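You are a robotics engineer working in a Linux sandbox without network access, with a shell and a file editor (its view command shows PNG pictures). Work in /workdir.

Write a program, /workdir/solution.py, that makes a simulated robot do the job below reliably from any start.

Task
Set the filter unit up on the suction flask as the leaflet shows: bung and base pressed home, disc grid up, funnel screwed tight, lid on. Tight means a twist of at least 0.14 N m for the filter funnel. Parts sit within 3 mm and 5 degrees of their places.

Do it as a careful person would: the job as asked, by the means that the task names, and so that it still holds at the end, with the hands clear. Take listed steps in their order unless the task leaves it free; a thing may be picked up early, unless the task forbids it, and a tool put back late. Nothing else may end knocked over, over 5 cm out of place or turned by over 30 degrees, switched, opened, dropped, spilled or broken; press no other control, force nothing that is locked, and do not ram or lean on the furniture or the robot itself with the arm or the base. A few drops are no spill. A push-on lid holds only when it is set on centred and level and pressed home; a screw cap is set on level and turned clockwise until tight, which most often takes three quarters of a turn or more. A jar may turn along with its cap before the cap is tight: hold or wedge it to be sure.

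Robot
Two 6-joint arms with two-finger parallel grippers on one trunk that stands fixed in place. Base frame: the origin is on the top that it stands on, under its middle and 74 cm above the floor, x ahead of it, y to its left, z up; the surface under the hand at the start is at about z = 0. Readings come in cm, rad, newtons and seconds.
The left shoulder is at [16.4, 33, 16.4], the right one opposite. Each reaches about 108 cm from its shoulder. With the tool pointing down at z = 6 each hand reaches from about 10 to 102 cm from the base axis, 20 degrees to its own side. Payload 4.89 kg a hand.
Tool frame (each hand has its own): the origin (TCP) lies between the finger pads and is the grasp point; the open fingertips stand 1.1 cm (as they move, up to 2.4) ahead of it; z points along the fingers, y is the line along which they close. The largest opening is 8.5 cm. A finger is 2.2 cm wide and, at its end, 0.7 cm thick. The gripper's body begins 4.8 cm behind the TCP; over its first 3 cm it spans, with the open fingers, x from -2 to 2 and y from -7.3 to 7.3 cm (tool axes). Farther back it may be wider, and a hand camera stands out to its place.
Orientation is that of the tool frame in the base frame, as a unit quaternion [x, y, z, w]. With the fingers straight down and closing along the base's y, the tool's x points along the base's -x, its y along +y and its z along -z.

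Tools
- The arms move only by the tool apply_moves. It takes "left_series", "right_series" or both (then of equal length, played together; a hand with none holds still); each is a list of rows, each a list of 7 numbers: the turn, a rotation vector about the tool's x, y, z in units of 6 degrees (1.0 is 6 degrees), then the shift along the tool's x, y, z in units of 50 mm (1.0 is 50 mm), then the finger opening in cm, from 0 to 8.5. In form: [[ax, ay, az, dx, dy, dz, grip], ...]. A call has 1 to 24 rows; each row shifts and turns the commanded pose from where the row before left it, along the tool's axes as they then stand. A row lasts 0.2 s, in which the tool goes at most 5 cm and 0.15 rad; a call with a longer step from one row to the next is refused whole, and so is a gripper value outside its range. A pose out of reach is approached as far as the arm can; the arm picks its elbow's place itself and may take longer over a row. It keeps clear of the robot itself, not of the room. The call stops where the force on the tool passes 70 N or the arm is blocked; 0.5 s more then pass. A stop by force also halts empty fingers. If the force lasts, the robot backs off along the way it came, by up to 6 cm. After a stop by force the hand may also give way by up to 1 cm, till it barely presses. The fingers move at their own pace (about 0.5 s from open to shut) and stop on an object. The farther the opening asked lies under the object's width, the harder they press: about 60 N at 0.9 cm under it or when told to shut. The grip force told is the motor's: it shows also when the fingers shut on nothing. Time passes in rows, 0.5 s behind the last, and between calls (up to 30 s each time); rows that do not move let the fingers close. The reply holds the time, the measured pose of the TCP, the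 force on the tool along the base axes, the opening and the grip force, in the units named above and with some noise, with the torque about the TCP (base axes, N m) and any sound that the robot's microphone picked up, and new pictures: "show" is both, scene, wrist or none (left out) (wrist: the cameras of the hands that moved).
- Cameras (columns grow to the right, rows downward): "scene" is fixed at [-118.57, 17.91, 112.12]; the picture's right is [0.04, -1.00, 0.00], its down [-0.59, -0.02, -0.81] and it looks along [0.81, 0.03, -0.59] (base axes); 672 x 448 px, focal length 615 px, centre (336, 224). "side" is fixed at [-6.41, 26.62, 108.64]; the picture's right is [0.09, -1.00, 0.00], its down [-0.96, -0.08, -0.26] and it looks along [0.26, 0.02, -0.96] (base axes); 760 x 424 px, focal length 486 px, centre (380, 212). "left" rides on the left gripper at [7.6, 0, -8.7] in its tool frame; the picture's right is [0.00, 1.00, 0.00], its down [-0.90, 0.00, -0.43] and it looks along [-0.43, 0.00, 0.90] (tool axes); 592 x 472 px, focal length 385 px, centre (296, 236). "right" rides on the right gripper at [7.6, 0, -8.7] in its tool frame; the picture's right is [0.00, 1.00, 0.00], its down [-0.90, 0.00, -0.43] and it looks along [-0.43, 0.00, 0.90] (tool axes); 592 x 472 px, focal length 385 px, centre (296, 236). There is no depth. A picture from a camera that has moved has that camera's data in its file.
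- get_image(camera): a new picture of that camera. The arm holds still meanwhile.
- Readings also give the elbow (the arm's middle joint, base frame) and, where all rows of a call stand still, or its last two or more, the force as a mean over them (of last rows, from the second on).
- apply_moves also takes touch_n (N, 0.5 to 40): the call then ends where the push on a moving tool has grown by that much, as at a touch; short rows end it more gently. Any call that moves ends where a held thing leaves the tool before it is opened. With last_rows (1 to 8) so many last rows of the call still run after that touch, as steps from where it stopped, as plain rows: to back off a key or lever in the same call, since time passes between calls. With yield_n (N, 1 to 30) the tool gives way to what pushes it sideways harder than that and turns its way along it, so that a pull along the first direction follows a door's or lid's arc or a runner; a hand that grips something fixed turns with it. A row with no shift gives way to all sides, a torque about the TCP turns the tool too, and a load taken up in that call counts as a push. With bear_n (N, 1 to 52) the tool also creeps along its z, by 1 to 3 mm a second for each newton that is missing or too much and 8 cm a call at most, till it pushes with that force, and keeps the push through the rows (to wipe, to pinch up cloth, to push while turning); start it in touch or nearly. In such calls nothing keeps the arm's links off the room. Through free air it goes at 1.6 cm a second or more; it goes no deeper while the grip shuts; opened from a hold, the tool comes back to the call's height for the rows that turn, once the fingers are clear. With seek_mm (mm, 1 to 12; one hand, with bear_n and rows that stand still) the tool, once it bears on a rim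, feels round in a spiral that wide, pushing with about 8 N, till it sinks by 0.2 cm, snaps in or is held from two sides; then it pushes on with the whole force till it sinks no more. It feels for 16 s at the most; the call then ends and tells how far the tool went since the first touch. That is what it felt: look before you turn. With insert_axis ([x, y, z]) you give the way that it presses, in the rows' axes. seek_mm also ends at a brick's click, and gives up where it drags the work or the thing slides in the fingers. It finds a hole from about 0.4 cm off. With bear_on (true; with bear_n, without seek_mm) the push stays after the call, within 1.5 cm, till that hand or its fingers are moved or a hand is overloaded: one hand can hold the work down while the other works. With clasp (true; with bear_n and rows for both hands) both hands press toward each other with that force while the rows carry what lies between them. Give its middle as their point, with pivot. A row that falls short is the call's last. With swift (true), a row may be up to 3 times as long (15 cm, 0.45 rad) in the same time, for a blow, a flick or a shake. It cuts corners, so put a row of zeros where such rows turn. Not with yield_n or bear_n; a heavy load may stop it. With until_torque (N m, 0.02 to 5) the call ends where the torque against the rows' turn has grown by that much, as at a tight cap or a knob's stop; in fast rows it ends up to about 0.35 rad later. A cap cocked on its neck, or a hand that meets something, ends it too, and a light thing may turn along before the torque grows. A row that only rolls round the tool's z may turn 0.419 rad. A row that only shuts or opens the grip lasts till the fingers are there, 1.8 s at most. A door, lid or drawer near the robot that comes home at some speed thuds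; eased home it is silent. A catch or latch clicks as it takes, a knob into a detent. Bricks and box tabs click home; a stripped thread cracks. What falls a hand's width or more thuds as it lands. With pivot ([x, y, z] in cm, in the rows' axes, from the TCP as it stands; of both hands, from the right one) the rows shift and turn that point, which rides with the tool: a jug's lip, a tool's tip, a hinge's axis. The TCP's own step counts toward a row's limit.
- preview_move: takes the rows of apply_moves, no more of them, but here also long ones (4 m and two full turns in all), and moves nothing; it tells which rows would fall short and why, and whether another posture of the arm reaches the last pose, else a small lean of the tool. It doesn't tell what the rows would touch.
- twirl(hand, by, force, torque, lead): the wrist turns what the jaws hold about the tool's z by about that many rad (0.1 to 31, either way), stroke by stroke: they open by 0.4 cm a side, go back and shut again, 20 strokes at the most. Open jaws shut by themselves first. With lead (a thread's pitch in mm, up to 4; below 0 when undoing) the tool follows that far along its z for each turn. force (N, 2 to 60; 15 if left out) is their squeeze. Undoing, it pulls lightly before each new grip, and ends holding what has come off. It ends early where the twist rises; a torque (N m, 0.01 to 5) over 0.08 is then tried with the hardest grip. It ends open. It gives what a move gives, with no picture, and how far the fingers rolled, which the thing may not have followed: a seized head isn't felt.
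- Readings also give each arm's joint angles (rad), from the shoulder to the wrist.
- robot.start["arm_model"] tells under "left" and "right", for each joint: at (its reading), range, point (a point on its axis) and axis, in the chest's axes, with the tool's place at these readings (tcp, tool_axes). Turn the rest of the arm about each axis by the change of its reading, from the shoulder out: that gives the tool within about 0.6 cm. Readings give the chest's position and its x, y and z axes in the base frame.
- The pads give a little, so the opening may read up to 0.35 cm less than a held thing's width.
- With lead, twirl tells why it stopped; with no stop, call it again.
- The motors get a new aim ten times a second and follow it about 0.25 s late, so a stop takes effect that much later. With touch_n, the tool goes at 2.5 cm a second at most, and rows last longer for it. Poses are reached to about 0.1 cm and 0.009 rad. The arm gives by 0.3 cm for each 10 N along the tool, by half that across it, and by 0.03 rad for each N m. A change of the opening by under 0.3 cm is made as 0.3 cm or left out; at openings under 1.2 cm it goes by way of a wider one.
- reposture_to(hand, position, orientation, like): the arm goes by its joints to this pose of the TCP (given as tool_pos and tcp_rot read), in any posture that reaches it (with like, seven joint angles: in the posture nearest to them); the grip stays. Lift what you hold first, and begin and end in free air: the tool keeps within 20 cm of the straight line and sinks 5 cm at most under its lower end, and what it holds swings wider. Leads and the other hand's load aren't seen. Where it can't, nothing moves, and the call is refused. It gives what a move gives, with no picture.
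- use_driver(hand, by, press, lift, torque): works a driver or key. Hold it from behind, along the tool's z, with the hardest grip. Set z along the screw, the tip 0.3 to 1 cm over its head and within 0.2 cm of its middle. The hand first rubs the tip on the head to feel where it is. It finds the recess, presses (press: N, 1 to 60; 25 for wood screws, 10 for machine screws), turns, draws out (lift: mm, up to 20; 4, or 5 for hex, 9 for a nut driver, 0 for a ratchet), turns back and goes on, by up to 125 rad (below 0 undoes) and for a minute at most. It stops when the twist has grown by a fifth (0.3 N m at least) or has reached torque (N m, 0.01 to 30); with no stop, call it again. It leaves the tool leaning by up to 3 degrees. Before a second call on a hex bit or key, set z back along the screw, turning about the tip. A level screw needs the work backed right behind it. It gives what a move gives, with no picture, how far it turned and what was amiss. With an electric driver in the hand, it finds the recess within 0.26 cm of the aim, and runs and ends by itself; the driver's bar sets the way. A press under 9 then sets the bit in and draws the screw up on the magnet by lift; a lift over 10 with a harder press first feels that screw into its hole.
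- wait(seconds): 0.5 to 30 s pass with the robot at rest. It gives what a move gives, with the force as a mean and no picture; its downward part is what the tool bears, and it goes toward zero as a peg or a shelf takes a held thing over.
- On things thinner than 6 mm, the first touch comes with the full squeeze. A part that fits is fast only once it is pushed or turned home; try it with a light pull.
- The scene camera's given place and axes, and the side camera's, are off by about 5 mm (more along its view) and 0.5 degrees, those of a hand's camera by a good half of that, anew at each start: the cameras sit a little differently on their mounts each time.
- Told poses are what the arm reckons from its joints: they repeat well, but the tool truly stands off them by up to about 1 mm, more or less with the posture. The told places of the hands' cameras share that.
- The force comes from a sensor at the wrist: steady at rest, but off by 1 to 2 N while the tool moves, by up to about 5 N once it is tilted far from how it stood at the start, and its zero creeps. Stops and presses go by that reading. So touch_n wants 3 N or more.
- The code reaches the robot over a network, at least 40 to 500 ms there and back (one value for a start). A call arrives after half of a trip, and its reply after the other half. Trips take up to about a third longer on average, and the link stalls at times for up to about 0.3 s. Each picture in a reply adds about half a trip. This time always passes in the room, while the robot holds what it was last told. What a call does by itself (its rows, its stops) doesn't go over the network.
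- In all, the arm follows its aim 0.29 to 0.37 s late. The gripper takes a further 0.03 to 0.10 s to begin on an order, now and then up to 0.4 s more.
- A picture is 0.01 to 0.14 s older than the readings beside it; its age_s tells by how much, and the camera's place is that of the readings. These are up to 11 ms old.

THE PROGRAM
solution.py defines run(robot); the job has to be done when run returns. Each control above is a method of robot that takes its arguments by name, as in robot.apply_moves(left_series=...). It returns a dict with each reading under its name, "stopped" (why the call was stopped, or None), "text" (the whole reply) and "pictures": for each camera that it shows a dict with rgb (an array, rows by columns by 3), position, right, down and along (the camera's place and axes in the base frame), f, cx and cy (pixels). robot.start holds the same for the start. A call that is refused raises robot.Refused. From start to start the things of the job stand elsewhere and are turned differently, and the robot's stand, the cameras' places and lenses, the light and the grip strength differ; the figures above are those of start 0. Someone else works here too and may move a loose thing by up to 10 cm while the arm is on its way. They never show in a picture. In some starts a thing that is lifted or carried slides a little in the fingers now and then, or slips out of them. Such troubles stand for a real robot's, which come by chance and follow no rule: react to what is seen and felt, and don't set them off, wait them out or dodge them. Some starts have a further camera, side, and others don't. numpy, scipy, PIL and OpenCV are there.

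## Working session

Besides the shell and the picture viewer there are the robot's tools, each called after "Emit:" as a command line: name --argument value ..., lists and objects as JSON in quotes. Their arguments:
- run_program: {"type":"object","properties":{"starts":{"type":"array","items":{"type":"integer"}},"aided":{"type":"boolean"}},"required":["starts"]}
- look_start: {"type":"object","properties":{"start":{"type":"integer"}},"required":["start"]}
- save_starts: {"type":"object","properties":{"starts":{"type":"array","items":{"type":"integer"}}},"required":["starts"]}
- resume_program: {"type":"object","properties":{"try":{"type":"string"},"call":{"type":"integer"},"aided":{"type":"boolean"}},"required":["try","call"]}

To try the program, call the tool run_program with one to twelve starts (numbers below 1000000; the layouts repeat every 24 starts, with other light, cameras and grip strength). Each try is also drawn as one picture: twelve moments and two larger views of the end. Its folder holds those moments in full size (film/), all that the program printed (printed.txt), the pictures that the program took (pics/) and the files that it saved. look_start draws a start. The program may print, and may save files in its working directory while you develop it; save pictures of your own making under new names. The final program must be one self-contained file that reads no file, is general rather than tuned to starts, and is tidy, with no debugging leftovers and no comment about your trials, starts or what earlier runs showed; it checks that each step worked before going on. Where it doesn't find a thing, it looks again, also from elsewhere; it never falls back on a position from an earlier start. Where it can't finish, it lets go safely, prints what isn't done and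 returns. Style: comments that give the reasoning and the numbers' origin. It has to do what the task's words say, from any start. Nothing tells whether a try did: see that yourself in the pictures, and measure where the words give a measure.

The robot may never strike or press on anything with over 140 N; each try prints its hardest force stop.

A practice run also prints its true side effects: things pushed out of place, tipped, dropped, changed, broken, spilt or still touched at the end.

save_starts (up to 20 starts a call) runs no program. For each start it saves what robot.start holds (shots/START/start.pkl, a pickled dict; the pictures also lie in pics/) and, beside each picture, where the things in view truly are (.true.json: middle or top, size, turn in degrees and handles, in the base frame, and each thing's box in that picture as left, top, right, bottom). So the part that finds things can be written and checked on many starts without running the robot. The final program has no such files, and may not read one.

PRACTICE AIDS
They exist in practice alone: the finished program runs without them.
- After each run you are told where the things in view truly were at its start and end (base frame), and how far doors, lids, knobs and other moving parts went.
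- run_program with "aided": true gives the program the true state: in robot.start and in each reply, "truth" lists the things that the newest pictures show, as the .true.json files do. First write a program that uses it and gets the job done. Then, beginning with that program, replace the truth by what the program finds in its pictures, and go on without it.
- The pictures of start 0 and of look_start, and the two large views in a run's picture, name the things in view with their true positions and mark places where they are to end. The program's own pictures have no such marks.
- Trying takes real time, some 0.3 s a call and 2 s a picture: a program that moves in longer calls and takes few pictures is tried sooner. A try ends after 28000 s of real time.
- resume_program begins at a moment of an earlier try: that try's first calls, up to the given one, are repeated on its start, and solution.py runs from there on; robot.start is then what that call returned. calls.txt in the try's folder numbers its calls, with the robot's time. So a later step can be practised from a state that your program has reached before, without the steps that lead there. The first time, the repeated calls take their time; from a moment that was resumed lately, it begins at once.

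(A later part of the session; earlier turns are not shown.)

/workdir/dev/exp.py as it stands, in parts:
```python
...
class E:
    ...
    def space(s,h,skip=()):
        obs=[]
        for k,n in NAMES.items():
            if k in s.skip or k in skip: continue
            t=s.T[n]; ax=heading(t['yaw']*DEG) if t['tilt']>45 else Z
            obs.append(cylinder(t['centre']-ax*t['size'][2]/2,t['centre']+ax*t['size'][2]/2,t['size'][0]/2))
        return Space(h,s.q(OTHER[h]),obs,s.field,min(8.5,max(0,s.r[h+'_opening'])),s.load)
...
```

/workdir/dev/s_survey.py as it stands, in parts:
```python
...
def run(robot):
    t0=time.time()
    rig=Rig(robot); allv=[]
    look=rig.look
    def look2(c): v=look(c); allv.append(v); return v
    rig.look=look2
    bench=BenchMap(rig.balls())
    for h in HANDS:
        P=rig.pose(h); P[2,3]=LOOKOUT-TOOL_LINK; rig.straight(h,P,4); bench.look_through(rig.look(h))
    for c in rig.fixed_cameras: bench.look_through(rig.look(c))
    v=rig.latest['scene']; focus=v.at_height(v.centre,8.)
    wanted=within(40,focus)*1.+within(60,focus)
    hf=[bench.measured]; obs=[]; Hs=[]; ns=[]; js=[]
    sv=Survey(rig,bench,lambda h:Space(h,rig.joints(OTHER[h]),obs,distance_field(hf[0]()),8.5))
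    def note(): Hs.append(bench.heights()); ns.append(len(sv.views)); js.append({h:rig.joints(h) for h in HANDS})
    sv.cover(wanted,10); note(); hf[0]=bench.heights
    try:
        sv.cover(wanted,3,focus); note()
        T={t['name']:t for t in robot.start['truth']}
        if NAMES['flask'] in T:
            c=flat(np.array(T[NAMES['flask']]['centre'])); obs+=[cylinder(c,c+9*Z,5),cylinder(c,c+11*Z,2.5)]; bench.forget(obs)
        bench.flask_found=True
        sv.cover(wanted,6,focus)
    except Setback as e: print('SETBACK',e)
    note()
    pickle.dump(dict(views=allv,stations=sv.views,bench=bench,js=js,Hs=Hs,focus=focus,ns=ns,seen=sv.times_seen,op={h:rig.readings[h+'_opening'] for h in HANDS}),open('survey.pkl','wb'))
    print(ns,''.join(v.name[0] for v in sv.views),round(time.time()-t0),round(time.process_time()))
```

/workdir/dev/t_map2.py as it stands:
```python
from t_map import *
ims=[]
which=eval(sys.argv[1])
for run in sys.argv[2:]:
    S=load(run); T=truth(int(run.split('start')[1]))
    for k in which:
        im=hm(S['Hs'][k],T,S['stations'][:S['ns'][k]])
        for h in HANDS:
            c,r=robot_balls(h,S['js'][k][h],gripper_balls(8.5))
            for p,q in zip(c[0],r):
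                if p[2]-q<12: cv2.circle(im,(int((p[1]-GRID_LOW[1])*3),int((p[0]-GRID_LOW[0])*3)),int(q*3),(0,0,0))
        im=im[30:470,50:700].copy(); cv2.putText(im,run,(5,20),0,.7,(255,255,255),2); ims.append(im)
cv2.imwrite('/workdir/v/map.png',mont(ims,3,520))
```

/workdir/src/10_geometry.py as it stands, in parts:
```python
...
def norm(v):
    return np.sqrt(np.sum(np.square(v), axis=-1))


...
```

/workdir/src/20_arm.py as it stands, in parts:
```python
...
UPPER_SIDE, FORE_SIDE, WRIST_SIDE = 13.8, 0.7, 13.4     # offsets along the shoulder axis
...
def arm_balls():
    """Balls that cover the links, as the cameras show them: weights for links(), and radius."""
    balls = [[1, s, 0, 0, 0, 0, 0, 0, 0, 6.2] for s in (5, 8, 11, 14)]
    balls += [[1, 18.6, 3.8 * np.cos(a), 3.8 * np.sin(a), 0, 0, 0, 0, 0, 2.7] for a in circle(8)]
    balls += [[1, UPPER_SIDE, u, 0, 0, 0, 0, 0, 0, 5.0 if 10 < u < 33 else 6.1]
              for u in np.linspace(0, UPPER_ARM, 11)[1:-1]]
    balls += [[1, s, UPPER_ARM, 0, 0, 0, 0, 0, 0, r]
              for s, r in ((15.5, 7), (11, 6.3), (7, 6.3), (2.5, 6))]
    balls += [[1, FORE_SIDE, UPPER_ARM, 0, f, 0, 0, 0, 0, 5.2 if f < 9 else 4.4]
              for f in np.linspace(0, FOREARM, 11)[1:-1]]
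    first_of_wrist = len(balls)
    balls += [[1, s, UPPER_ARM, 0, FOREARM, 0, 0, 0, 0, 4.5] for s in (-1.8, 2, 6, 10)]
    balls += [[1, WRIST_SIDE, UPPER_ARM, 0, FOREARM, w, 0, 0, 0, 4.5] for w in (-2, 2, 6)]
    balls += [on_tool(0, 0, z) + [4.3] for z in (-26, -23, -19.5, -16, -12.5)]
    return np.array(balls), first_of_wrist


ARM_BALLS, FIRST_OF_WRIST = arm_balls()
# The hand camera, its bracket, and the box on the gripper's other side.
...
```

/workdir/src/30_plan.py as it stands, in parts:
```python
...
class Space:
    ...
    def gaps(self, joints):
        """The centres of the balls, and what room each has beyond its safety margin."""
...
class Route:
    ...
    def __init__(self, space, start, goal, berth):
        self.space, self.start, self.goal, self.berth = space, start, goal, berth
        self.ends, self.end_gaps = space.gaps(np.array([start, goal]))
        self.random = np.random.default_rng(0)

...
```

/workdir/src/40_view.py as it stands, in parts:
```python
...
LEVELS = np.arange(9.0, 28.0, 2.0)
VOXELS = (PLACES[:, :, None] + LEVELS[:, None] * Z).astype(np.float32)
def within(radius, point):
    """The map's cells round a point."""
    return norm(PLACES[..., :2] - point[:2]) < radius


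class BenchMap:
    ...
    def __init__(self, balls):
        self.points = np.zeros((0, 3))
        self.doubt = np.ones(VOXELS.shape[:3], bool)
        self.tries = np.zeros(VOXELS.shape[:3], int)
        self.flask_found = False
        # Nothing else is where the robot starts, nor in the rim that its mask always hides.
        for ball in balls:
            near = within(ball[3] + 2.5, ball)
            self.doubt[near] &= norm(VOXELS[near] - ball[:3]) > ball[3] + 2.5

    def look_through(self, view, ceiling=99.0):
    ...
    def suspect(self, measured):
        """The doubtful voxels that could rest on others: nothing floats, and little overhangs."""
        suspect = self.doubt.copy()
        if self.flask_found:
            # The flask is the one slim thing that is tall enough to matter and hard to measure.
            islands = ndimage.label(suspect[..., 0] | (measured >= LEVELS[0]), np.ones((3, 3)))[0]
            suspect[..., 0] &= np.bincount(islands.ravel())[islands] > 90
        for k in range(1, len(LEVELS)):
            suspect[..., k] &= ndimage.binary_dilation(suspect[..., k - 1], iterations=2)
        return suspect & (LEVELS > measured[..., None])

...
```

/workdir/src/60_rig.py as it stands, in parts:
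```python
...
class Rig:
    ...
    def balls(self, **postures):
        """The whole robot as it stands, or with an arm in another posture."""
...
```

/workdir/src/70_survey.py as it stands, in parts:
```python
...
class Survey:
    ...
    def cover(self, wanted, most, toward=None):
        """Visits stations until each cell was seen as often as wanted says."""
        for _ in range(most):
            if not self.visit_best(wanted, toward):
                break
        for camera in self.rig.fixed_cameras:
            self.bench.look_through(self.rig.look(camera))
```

Emit:
run_program --starts '[0,3,8,12]' --aided true

```text
start 0: the program ran to its end; ended at 111 s after 85 calls; force stops 0; side effects: none; picture: runs/020_start0/film.png
truly, at the start (base frame, cm): suction flask middle [23.6, 10.6, 5.5], turned 142.0 degrees; filter disc middle [3.7, -13.1, 0.5], turned 114.0 degrees; funnel lid middle [6.6, 10.3, 1.3], turned -42.0 degrees; silicone bung middle [-7.3, 11.2, 1.4], turned -85.0 degrees; filter base middle [11.2, 25.2, 2.8], turned 159.0 degrees; filter funnel middle [16.0, 1.0, 2.8], turned -71.0 degrees; filter leaflet middle [36.9, -7.1, 13.3], turned -145.0 degrees; scrap tray middle [55.9, 61.5, 1.4], turned -135.0 degrees; new plate middle [53.7, 79.2, 0.5], turned -135.0 degrees; stem holder middle [25.8, 25.8, 1.8], turned -135.0 degrees
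truly, at the end (base frame, cm): suction flask middle [23.6, 10.6, 5.5], turned 142.0 degrees; filter disc middle [3.7, -13.1, 0.5], turned 114.0 degrees; funnel lid middle [6.6, 10.3, 1.3], turned -42.0 degrees; silicone bung middle [-7.3, 11.2, 1.4], turned -85.0 degrees; filter base middle [11.2, 25.2, 2.8], turned 159.0 degrees; filter funnel middle [16.0, 1.0, 2.8], turned -71.0 degrees
[10, 12, 12] rrlrrrrlrrlr 116 28

start 3: the program ran to its end; ended at 167 s after 106 calls; force stops 0; side effects: none; picture: runs/020_start3/film.png
truly, at the start (base frame, cm): suction flask middle [69.9, -38.0, 5.5], turned -39.0 degrees; filter disc middle [39.2, -41.0, 0.5], turned 97.0 degrees; funnel lid middle [15.1, -24.3, 1.3], turned 51.0 degrees; silicone bung middle [45.7, -35.4, 1.4], turned -127.0 degrees; filter base middle [54.9, -24.1, 2.8], turned 128.0 degrees; filter funnel middle [32.3, -29.3, 2.8], turned -99.0 degrees; filter leaflet middle [32.8, -63.1, 13.3], turned 133.0 degrees; stem holder middle [61.2, -47.0, 1.8], turned 135.0 degrees; green oxygen sensor middle [16.5, -1.0, 4.3], turned 135.0 degrees; blue acidity sensor middle [14.0, 1.6, 4.3], turned 135.0 degrees; yellow turbidity sensor middle [11.5, 4.1, 4.3], turned 135.0 degrees; red conductivity sensor middle [8.9, 6.6, 4.3], turned 135.0 degrees; sensor holder middle [9.9, 5.7, 2.5], turned 135.0 degrees; wiper shaft middle [6.4, 9.2, 5.5], turned 135.0 degrees
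truly, at the end (base frame, cm): suction flask middle [69.9, -38.0, 5.5], turned -39.0 degrees; filter disc middle [39.2, -41.0, 0.5], turned 97.0 degrees; funnel lid middle [15.1, -24.3, 1.3], turned 51.0 degrees; silicone bung middle [45.7, -35.4, 1.4], turned -127.0 degrees; filter base middle [54.9, -24.1, 2.8], turned 128.0 degrees; filter funnel middle [32.3, -29.3, 2.8], turned -99.0 degrees
[10, 13, 15] rlrlrllrllrllrr 153 33

start 8: the program ran to its end; ended at 180 s after 113 calls; force stops 0; side effects: none; picture: runs/020_start8/film.png
truly, at the start (base frame, cm): suction flask middle [20.6, -32.4, 5.5], turned -45.0 degrees; filter disc middle [-2.9, -23.8, 0.5], turned -111.0 degrees; funnel lid middle [44.2, -48.1, 1.3], turned -85.0 degrees; silicone bung middle [10.2, -26.3, 1.4], turned 23.0 degrees; filter base middle [17.4, -14.7, 2.8], turned -144.0 degrees; filter funnel middle [25.7, -50.7, 2.8], turned -175.0 degrees; filter leaflet middle [39.2, -6.4, 13.3], turned -55.0 degrees; stem holder middle [6.0, -13.1, 1.8], turned -45.0 degrees
truly, at the end (base frame, cm): suction flask middle [20.6, -32.4, 5.5], turned -45.0 degrees; filter disc middle [-2.9, -23.8, 0.5], turned -111.0 degrees; funnel lid middle [44.2, -48.1, 1.3], turned -85.0 degrees; silicone bung middle [10.2, -26.3, 1.4], turned 23.0 degrees; filter base middle [17.4, -14.7, 2.8], turned -144.0 degrees; filter funnel middle [25.7, -50.7, 2.8], turned -175.0 degrees
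[10, 12, 16] lrlrrllrrrrrrrrr 165 36

start 12: the program ran to its end; ended at 190 s after 119 calls; force stops 0; side effects: none; picture: runs/020_start12/film.png
truly, at the start (base frame, cm): suction flask middle [30.4, -20.1, 5.5], turned -45.0 degrees; filter disc middle [25.3, -12.5, 0.5], turned 162.0 degrees; funnel lid middle [28.6, -35.9, 1.3], turned -135.0 degrees; silicone bung middle [33.6, -57.5, 1.4], turned 0.0 degrees; filter base middle [14.7, -16.8, 2.8], turned 51.0 degrees; filter funnel middle [17.5, -28.7, 2.8], turned -24.0 degrees; filter leaflet middle [53.9, -12.6, 13.3], turned -28.0 degrees; green oxygen sensor middle [54.2, -55.6, 4.3], turned -45.0 degrees; blue acidity sensor middle [56.7, -58.1, 4.3], turned -45.0 degrees; yellow turbidity sensor middle [59.3, -60.7, 4.3], turned -45.0 degrees
truly, at the end (base frame, cm): suction flask middle [30.4, -20.1, 5.5], turned -45.0 degrees; filter disc middle [25.3, -12.5, 0.5], turned 162.0 degrees; funnel lid middle [28.6, -35.9, 1.3], turned -135.0 degrees; silicone bung middle [33.6, -57.5, 1.4], turned 0.0 degrees; filter base middle [14.7, -16.8, 2.8], turned 51.0 degrees; filter funnel middle [17.5, -28.7, 2.8], turned -24.0 degrees
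[10, 13, 17] lrlrlrlllllllrrrr 171 38
```

```bash
cd /workdir/dev && python3 t_map2.py "[0,1,2]" 020_start0 020_start3 020_start8 020_start12
```

```text
(no output)
```

View /workdir/v/map.png

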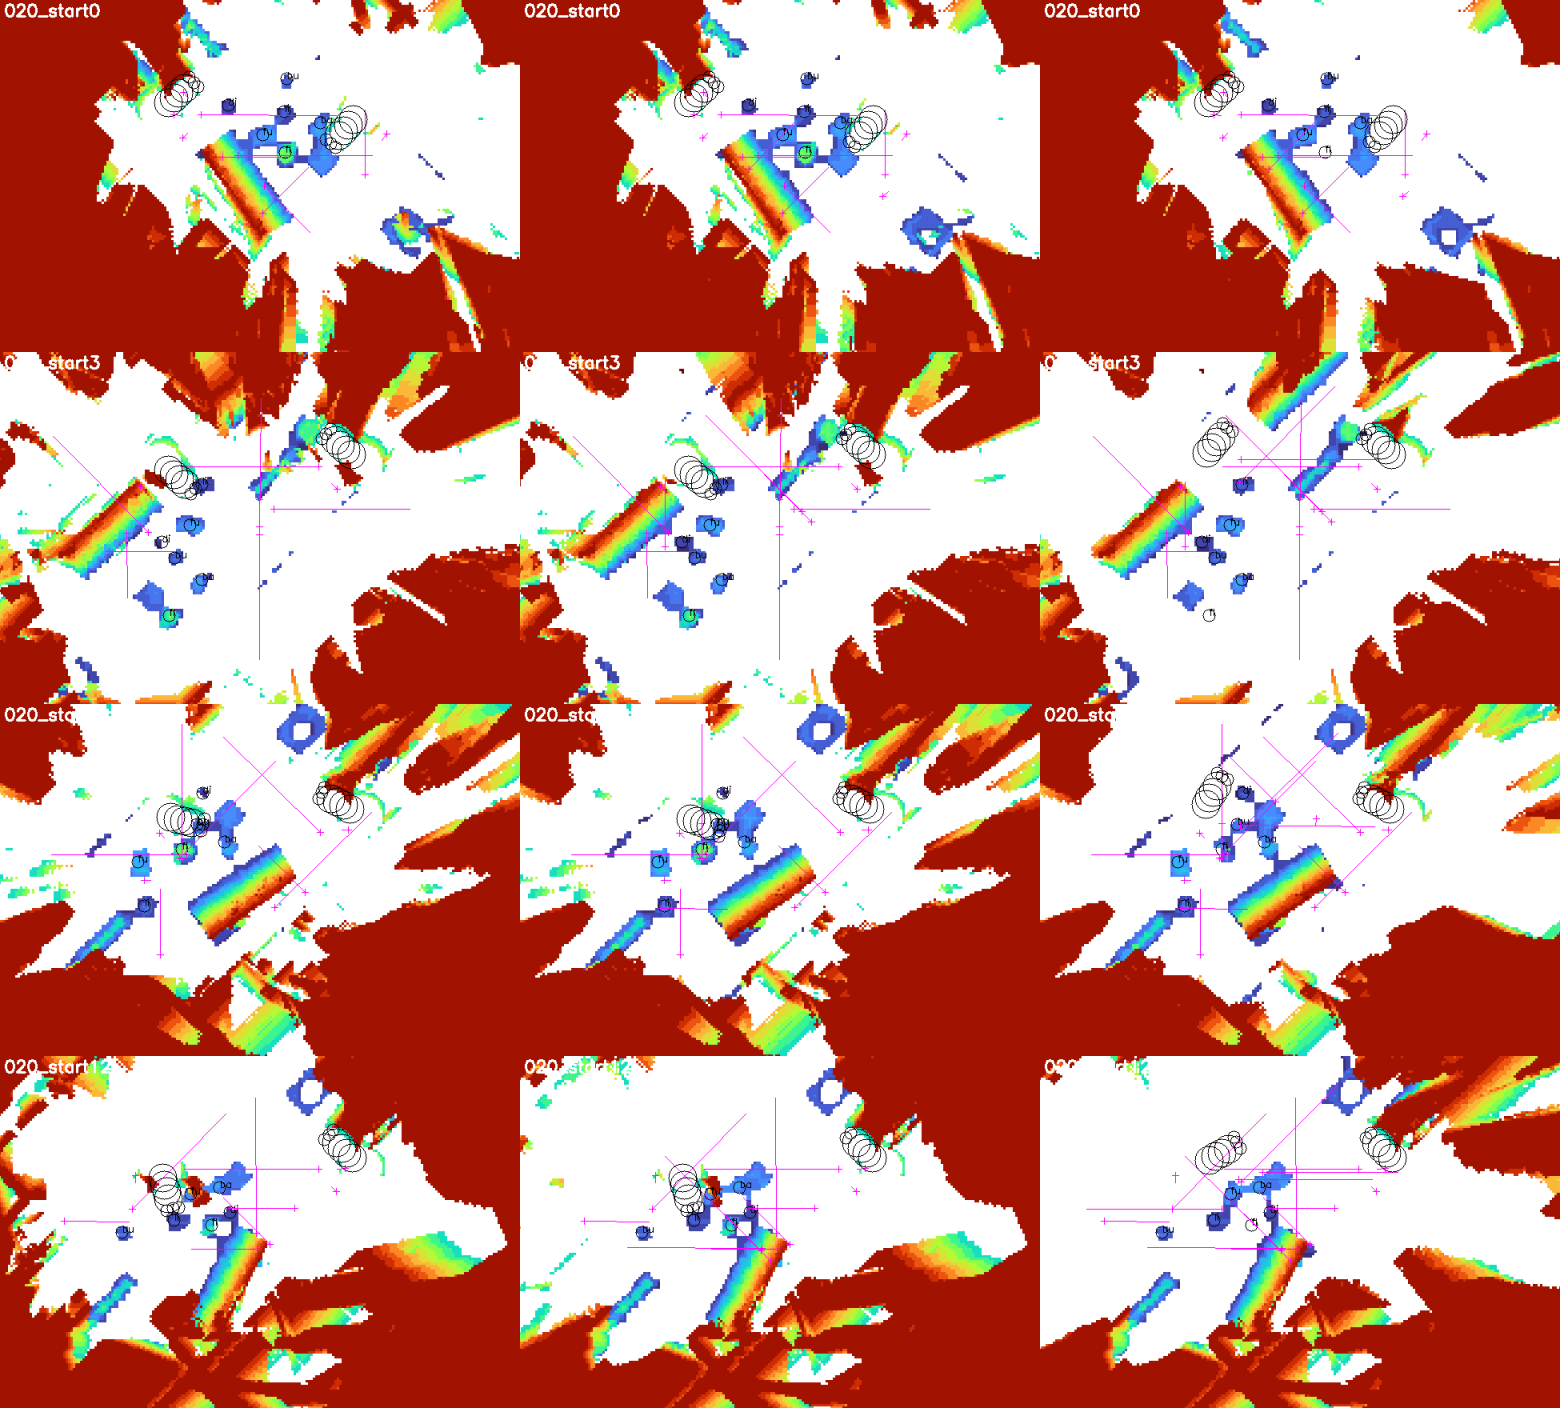

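```bash
cd /workdir && python3 - <<'E'
s=open('src/40_view.py').read()
s=s.replace('''        for ball in balls:
            near = within(ball[3] + 2.5, ball)
            self.doubt[near] &= norm(VOXELS[near] - ball[:3]) > ball[3] + 2.5
''','''        for ball in balls[balls[:, 2] < LEVELS[-1]]:
            self.doubt[within(ball[3] + 2.5, ball)] = False
''')
s=s.replace('''            islands = ndimage.label(suspect[..., 0] | (measured >= LEVELS[0]), np.ones((3, 3)))[0]
            suspect[..., 0] &= np.bincount(islands.ravel())[islands] > 90
''','''            feet = ndimage.grey_opening(suspect[..., 0], 3) | (measured >= LEVELS[0])
            islands = ndimage.label(ndimage.grey_dilation(feet, 3))[0]
            suspect[..., 0] &= (islands > 0) & (np.bincount(islands.ravel())[islands] > 130)
''')
open('src/40_view.py','w').write(s)
s=open('src/20_arm.py').read()
s=s.replace("    balls += [[1, UPPER_SIDE, u, 0,","    first_of_upper_arm = len(balls)\n    balls += [[1, UPPER_SIDE, u, 0,")
s=s.replace("np.array(balls), first_of_wrist","np.array(balls), first_of_upper_arm, first_of_wrist").replace("ARM_BALLS, FIRST_OF_WRIST =","ARM_BALLS, FIRST_OF_UPPER_ARM, FIRST_OF_WRIST =")
open('src/20_arm.py','w').write(s)
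s=open('src/30_plan.py').read()
s=s.replace('''        self.space, self.start, self.goal, self.berth = space, start, goal, berth
        self.ends, self.end_gaps = space.gaps(np.array([start, goal]))
''','''        self.space, self.start, self.goal = space, start, goal
        self.ends, self.end_gaps = space.gaps(np.array([start, goal]))
        self.berth = np.full(self.ends.shape[1], berth)
        self.berth[:FIRST_OF_UPPER_ARM + 2] = 0.0       # the shoulder has no way round anything
''')
open('src/30_plan.py','w').write(s)
s=open('solution.py').read()
s=s.replace("        sv.cover(wanted,3,focus); note()\n","        note()\n").replace("sv.cover(wanted,10)","sv.cover(wanted,9)").replace("wanted,6,focus","wanted,8,focus")
s=s.replace("T={t['name']:t for t in robot.start['truth']}","T={t['name']:t for t in robot.start['truth']+robot.get_image(camera='side')['truth']}")
open('solution.py','w').write(s)
E
cp solution.py dev/s_survey.py; rm -rf runs/018* runs/019* runs/016* runs/017*; df -h . | tail -1
```

```text
/dev/vda        252G  2.1G   80G   3% /
```

Emit:
run_program --starts '[0,1,2,3,4,5,6,7,8,9,10,11]' --aided true

```text
start 0: the program ran to its end; ended at 132 s after 96 calls; force stops 0; side effects: none; picture: runs/021_start0/film.png
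truly, at the start (base frame, cm): suction flask middle [23.6, 10.6, 5.5], turned 142.0 degrees; filter disc middle [3.7, -13.1, 0.5], turned 114.0 degrees; funnel lid middle [6.6, 10.3, 1.3], turned -42.0 degrees; silicone bung middle [-7.3, 11.2, 1.4], turned -85.0 degrees; filter base middle [11.2, 25.2, 2.8], turned 159.0 degrees; filter funnel middle [16.0, 1.0, 2.8], turned -71.0 degrees; filter leaflet middle [36.9, -7.1, 13.3], turned -145.0 degrees; scrap tray middle [55.9, 61.5, 1.4], turned -135.0 degrees; new plate middle [53.7, 79.2, 0.5], turned -135.0 degrees; stem holder middle [25.8, 25.8, 1.8], turned -135.0 degrees
truly, at the end (base frame, cm): suction flask middle [23.6, 10.6, 5.5], turned 142.0 degrees; filter disc middle [3.7, -13.1, 0.5], turned 114.0 degrees; funnel lid middle [6.6, 10.3, 1.3], turned -42.0 degrees; silicone bung middle [-7.3, 11.2, 1.4], turned -85.0 degrees; filter base middle [11.2, 25.2, 2.8], turned 159.0 degrees; filter funnel middle [16.0, 1.0, 2.8], turned -71.0 degrees
[9, 9, 14] rrlrrlrrrllrll 163 30

start 1: the program ran to its end; ended at 131 s after 81 calls; force stops 0; side effects: none; picture: runs/021_start1/film.png
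truly, at the start (base frame, cm): suction flask middle [26.1, 20.6, 5.5], turned -11.0 degrees; filter disc middle [36.3, 42.4, 0.5], turned 43.0 degrees; funnel lid middle [13.6, 10.9, 1.3], turned -54.0 degrees; silicone bung middle [22.3, 1.2, 1.4], turned 24.0 degrees; filter base middle [11.5, 20.7, 2.8], turned -24.0 degrees; filter funnel middle [36.6, 24.6, 2.8], turned 80.0 degrees; green oxygen sensor middle [24.0, -12.6, 4.3], turned -90.0 degrees; filter leaflet middle [58.9, 25.9, 13.3], turned -98.0 degrees; stem holder middle [25.0, 51.5, 1.8], turned -90.0 degrees; sensor holder middle [24.0, -22.0, 2.5], turned -90.0 degrees
truly, at the end (base frame, cm): suction flask middle [26.1, 20.6, 5.5], turned -11.0 degrees; filter disc middle [36.3, 42.4, 0.5], turned 43.0 degrees; funnel lid middle [13.6, 10.9, 1.3], turned -54.0 degrees; silicone bung middle [22.3, 1.2, 1.4], turned 24.0 degrees; filter base middle [11.5, 20.7, 2.8], turned -24.0 degrees; filter funnel middle [36.6, 24.6, 2.8], turned 80.0 degrees
[9, 9, 11] lrlrllrrrll 134 23

start 2: the program ran to its end; ended at 162 s after 93 calls; force stops 0; side effects: none; picture: runs/021_start2/film.png
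truly, at the start (base frame, cm): suction flask middle [24.7, -33.2, 5.5], turned 147.0 degrees; filter disc middle [42.6, -35.7, 0.5], turned 37.0 degrees; funnel lid middle [53.1, -32.6, 1.3], turned 41.0 degrees; silicone bung middle [20.3, -20.6, 1.4], turned -45.0 degrees; filter base middle [34.1, -15.5, 2.8], turned 6.0 degrees; filter funnel middle [35.5, -58.4, 2.8], turned -15.0 degrees; filter leaflet middle [52.8, -4.3, 13.3], turned -53.0 degrees; green oxygen sensor middle [57.7, -59.1, 4.3], turned -45.0 degrees; blue acidity sensor middle [60.3, -61.6, 4.3], turned -45.0 degrees; yellow turbidity sensor middle [62.8, -64.2, 4.3], turned -45.0 degrees; red conductivity sensor middle [65.4, -66.7, 4.3], turned -45.0 degrees; sensor holder middle [64.4, -65.7, 2.5], turned -45.0 degrees; wiper shaft middle [67.9, -69.3, 5.5], turned -45.0 degrees
truly, at the end (base frame, cm): suction flask middle [24.7, -33.2, 5.5], turned 147.0 degrees; filter disc middle [42.6, -35.7, 0.5], turned 37.0 degrees; funnel lid middle [53.1, -32.6, 1.3], turned 41.0 degrees; silicone bung middle [20.3, -20.6, 1.4], turned -45.0 degrees; filter base middle [34.1, -15.5, 2.8], turned 6.0 degrees; filter funnel middle [35.5, -58.4, 2.8], turned -15.0 degrees
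[9, 9, 13] llrlrlrrrrrlr 166 27

start 3: the program ran to its end; ended at 109 s after 72 calls; force stops 0; side effects: none; picture: runs/021_start3/film.png
truly, at the start (base frame, cm): suction flask middle [69.9, -38.0, 5.5], turned -39.0 degrees; filter disc middle [39.2, -41.0, 0.5], turned 97.0 degrees; funnel lid middle [15.1, -24.3, 1.3], turned 51.0 degrees; silicone bung middle [45.7, -35.4, 1.4], turned -127.0 degrees; filter base middle [54.9, -24.1, 2.8], turned 128.0 degrees; filter funnel middle [32.3, -29.3, 2.8], turned -99.0 degrees; filter leaflet middle [32.8, -63.1, 13.3], turned 133.0 degrees; stem holder middle [61.2, -47.0, 1.8], turned 135.0 degrees; green oxygen sensor middle [16.5, -1.0, 4.3], turned 135.0 degrees; blue acidity sensor middle [14.0, 1.6, 4.3], turned 135.0 degrees; yellow turbidity sensor middle [11.5, 4.1, 4.3], turned 135.0 degrees; red conductivity sensor middle [8.9, 6.6, 4.3], turned 135.0 degrees; sensor holder middle [9.9, 5.7, 2.5], turned 135.0 degrees; wiper shaft middle [6.4, 9.2, 5.5], turned 135.0 degrees
truly, at the end (base frame, cm): suction flask middle [69.9, -38.0, 5.5], turned -39.0 degrees; filter disc middle [39.2, -41.0, 0.5], turned 97.0 degrees; funnel lid middle [15.1, -24.3, 1.3], turned 51.0 degrees; silicone bung middle [45.7, -35.4, 1.4], turned -127.0 degrees; filter base middle [54.9, -24.1, 2.8], turned 128.0 degrees; filter funnel middle [32.3, -29.3, 2.8], turned -99.0 degrees
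[9, 9, 10] rlrlrlrllr 126 21

start 4: the program ran to its end; ended at 120 s after 87 calls; force stops 0; side effects: none; picture: runs/021_start4/film.png
truly, at the start (base frame, cm): suction flask middle [69.6, 62.3, 5.5], turned -127.0 degrees; filter disc middle [52.0, 51.8, 0.5], turned 40.0 degrees; funnel lid middle [65.7, 28.3, 1.3], turned -75.0 degrees; silicone bung middle [63.7, 44.4, 1.4], turned -69.0 degrees; filter base middle [55.4, 17.6, 2.8], turned -116.0 degrees; filter funnel middle [37.8, 38.8, 2.8], turned -20.0 degrees; filter leaflet middle [38.3, 69.3, 13.3], turned 41.0 degrees
truly, at the end (base frame, cm): suction flask middle [69.6, 62.3, 5.5], turned -127.0 degrees; filter disc middle [52.0, 51.8, 0.5], turned 40.0 degrees; funnel lid middle [65.7, 28.3, 1.3], turned -75.0 degrees; silicone bung middle [63.7, 44.4, 1.4], turned -69.0 degrees; filter base middle [55.4, 17.6, 2.8], turned -116.0 degrees; filter funnel middle [37.8, 38.8, 2.8], turned -20.0 degrees
[9, 9, 12] lrlrrlrlllll 141 25

start 5: the program ran to its end; ended at 131 s after 73 calls; force stops 0; side effects: none; picture: runs/021_start5/film.png
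truly, at the start (base frame, cm): suction flask middle [51.9, -53.0, 5.5], turned -25.0 degrees; filter disc middle [66.7, -26.6, 0.5], turned 110.0 degrees; funnel lid middle [26.0, -25.4, 1.3], turned -165.0 degrees; silicone bung middle [41.1, -21.3, 1.4], turned -152.0 degrees; filter base middle [58.1, -39.1, 2.8], turned 55.0 degrees; filter funnel middle [32.4, -34.6, 2.8], turned 44.0 degrees; filter leaflet middle [32.7, -60.5, 13.3], turned 132.0 degrees; green oxygen sensor middle [23.6, -8.1, 4.3], turned 135.0 degrees; stem holder middle [68.2, -54.1, 1.8], turned 135.0 degrees
truly, at the end (base frame, cm): suction flask middle [51.9, -53.0, 5.5], turned -25.0 degrees; filter disc middle [66.7, -26.6, 0.5], turned 110.0 degrees; funnel lid middle [26.0, -25.4, 1.3], turned -165.0 degrees; silicone bung middle [41.1, -21.3, 1.4], turned -152.0 degrees; filter base middle [58.1, -39.1, 2.8], turned 55.0 degrees; filter funnel middle [32.4, -34.6, 2.8], turned 44.0 degrees
[9, 9, 10] rlrlllrllr 132 21

start 6: the program ran to its end; ended at 103 s after 78 calls; force stops 0; side effects: none; picture: runs/021_start6/film.png
truly, at the start (base frame, cm): suction flask middle [50.8, -24.7, 5.5], turned -121.0 degrees; filter disc middle [58.3, -46.6, 0.5], turned 161.0 degrees; funnel lid middle [42.7, -37.9, 1.3], turned 84.0 degrees; silicone bung middle [38.6, -18.6, 1.4], turned 143.0 degrees; filter base middle [60.3, -33.1, 2.8], turned -140.0 degrees; filter funnel middle [47.0, -12.5, 2.8], turned -32.0 degrees; filter leaflet middle [38.3, -70.0, 13.3], turned 129.0 degrees; stem holder middle [68.2, -54.1, 1.8], turned 135.0 degrees; green oxygen sensor middle [23.6, -8.1, 4.3], turned 135.0 degrees
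truly, at the end (base frame, cm): suction flask middle [50.8, -24.7, 5.5], turned -121.0 degrees; filter disc middle [58.3, -46.6, 0.5], turned 161.0 degrees; funnel lid middle [42.7, -37.9, 1.3], turned 84.0 degrees; silicone bung middle [38.6, -18.6, 1.4], turned 143.0 degrees; filter base middle [60.3, -33.1, 2.8], turned -140.0 degrees; filter funnel middle [47.0, -12.5, 2.8], turned -32.0 degrees
[9, 9, 11] rllrllrllrr 129 23

start 7: the program ran to its end; ended at 141 s after 87 calls; force stops 0; side effects: none; picture: runs/021_start7/film.png
truly, at the start (base frame, cm): suction flask middle [37.5, -35.9, 5.5], turned 121.0 degrees; filter disc middle [71.3, -41.8, 0.5], turned 89.0 degrees; funnel lid middle [51.9, -15.2, 1.3], turned 151.0 degrees; silicone bung middle [57.7, -23.2, 1.4], turned -166.0 degrees; filter base middle [55.9, -52.0, 2.8], turned -108.0 degrees; filter funnel middle [41.8, -49.4, 2.8], turned 24.0 degrees; filter leaflet middle [30.6, -69.0, 13.3], turned 133.0 degrees; stem holder middle [68.2, -54.1, 1.8], turned 135.0 degrees; green oxygen sensor middle [23.6, -8.1, 4.3], turned 135.0 degrees; blue acidity sensor middle [21.1, -5.5, 4.3], turned 135.0 degrees; yellow turbidity sensor middle [18.5, -3.0, 4.3], turned 135.0 degrees; red conductivity sensor middle [16.0, -0.4, 4.3], turned 135.0 degrees; sensor holder middle [17.0, -1.4, 2.5], turned 135.0 degrees; wiper shaft middle [13.4, 2.1, 5.5], turned 135.0 degrees
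truly, at the end (base frame, cm): suction flask middle [37.5, -35.9, 5.5], turned 121.0 degrees; filter disc middle [71.3, -41.8, 0.5], turned 89.0 degrees; funnel lid middle [51.9, -15.2, 1.3], turned 151.0 degrees; silicone bung middle [57.7, -23.2, 1.4], turned -166.0 degrees; filter base middle [55.9, -52.0, 2.8], turned -108.0 degrees; filter funnel middle [41.8, -49.4, 2.8], turned 24.0 degrees
[9, 9, 12] llrrllrllllr 151 26

start 8: the program ran to its end; ended at 157 s after 99 calls; force stops 0; side effects: none; picture: runs/021_start8/film.png
truly, at the start (base frame, cm): suction flask middle [20.6, -32.4, 5.5], turned -45.0 degrees; filter disc middle [-2.9, -23.8, 0.5], turned -111.0 degrees; funnel lid middle [44.2, -48.1, 1.3], turned -85.0 degrees; silicone bung middle [10.2, -26.3, 1.4], turned 23.0 degrees; filter base middle [17.4, -14.7, 2.8], turned -144.0 degrees; filter funnel middle [25.7, -50.7, 2.8], turned -175.0 degrees; filter leaflet middle [39.2, -6.4, 13.3], turned -55.0 degrees; stem holder middle [6.0, -13.1, 1.8], turned -45.0 degrees
truly, at the end (base frame, cm): suction flask middle [20.6, -32.4, 5.5], turned -45.0 degrees; filter disc middle [-2.9, -23.8, 0.5], turned -111.0 degrees; funnel lid middle [44.2, -48.1, 1.3], turned -85.0 degrees; silicone bung middle [10.2, -26.3, 1.4], turned 23.0 degrees; filter base middle [17.4, -14.7, 2.8], turned -144.0 degrees; filter funnel middle [25.7, -50.7, 2.8], turned -175.0 degrees
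[9, 9, 14] rlrlrrlllrrrrr 161 30

start 9: the program ran to its end; ended at 148 s after 84 calls; force stops 0; side effects: none; picture: runs/021_start9/film.png
truly, at the start (base frame, cm): suction flask middle [38.8, -27.0, 5.5], turned -143.0 degrees; filter disc middle [24.4, -21.8, 0.5], turned 85.0 degrees; funnel lid middle [20.5, -38.6, 1.3], turned -18.0 degrees; silicone bung middle [39.4, -42.6, 1.4], turned 98.0 degrees; filter base middle [25.9, -4.8, 2.8], turned 110.0 degrees; filter funnel middle [29.6, -58.5, 2.8], turned -108.0 degrees; filter leaflet middle [51.2, -4.1, 13.3], turned -52.0 degrees; green oxygen sensor middle [61.2, -62.6, 4.3], turned -45.0 degrees
truly, at the end (base frame, cm): suction flask middle [38.8, -27.0, 5.5], turned -143.0 degrees; filter disc middle [24.4, -21.8, 0.5], turned 85.0 degrees; funnel lid middle [20.5, -38.6, 1.3], turned -18.0 degrees; silicone bung middle [39.4, -42.6, 1.4], turned 98.0 degrees; filter base middle [25.9, -4.8, 2.8], turned 110.0 degrees; filter funnel middle [29.6, -58.5, 2.8], turned -108.0 degrees
[9, 9, 12] lrllrllllrrr 152 25

start 10: the program crashed; ended at 24 s after 13 calls; force stops 0; side effects: none; picture: runs/021_start10/film.png
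truly, at the start (base frame, cm): suction flask middle [33.8, -25.5, 5.5], turned 101.0 degrees; filter disc middle [18.9, -46.8, 0.5], turned -43.0 degrees; funnel lid middle [39.4, -56.1, 1.3], turned -169.0 degrees; silicone bung middle [12.3, -30.8, 1.4], turned -78.0 degrees; filter base middle [22.0, -13.0, 2.8], turned -52.0 degrees; filter funnel middle [25.7, -34.9, 2.8], turned 15.0 degrees; filter leaflet middle [46.7, -7.5, 13.3], turned -36.0 degrees
truly, at the end (base frame, cm): suction flask middle [33.8, -25.5, 5.5], turned 101.0 degrees; filter disc middle [18.9, -46.8, 0.5], turned -43.0 degrees; funnel lid middle [39.4, -56.1, 1.3], turned -169.0 degrees; silicone bung middle [12.3, -30.8, 1.4], turned -78.0 degrees; filter base middle [22.0, -13.0, 2.8], turned -52.0 degrees; filter funnel middle [25.7, -34.9, 2.8], turned 15.0 degrees; filter leaflet middle [46.7, -7.5, 13.3], turned -36.0 degrees
Traceback (most recent call last):
  File "solution.py", line 18, in run
    sv.cover(wanted,9); note(); hf[0]=bench.heights
    ~~~~~~~~^^^^^^^^^^
  File "/workdir/src/70_survey.py", line 89, in cover
    if not self.visit_best(wanted, toward):
           ~~~~~~~~~~~~~~~^^^^^^^^^^^^^^^^
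  File "/workdir/src/70_survey.py", line 78, in visit_best
    rig.along(space.hand, [rig.joints(space.hand), joints])
    ~~~~~~~~~^^^^^^^^^^^^^^^^^^^^^^^^^^^^^^^^^^^^^^^^^^^^^^
  File "/workdir/src/60_rig.py", line 88, in along
    self.follow(hand, poses[1:] + [fine[-1]])
    ~~~~~~~~~~~^^^^^^^^^^^^^^^^^^^^^^^^^^^^^^
  File "/workdir/src/60_rig.py", line 69, in follow
    raise Setback(stopped)
lib.Setback: stopped in row 21 (left hand): the arm was blocked (upper arm on something outside); the commanded pose is now the measured one

start 11: the program ran to its end; ended at 127 s after 78 calls; force stops 0; side effects: none; picture: runs/021_start11/film.png
truly, at the start (base frame, cm): suction flask middle [49.8, -54.0, 5.5], turned -105.0 degrees; filter disc middle [41.3, -24.4, 0.5], turned -22.0 degrees; funnel lid middle [34.6, -32.5, 1.3], turned 74.0 degrees; silicone bung middle [28.6, -14.7, 1.4], turned 3.0 degrees; filter base middle [72.7, -42.7, 4.7], turned 169.0 degrees; filter funnel middle [50.3, -32.8, 2.8], turned 175.0 degrees; filter leaflet middle [30.6, -64.5, 13.3], turned 127.0 degrees; green oxygen sensor middle [23.6, -8.1, 4.3], turned 135.0 degrees
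truly, at the end (base frame, cm): suction flask middle [49.8, -54.0, 5.5], turned -105.0 degrees; filter disc middle [41.3, -24.4, 0.5], turned -22.0 degrees; funnel lid middle [34.6, -32.5, 1.3], turned 74.0 degrees; silicone bung middle [28.6, -14.7, 1.4], turned 3.0 degrees; filter base middle [72.7, -42.7, 4.7], turned 169.0 degrees; filter funnel middle [50.3, -32.8, 2.8], turned 175.0 degrees
[9, 9, 11] rlrlrllllrr 137 23
```

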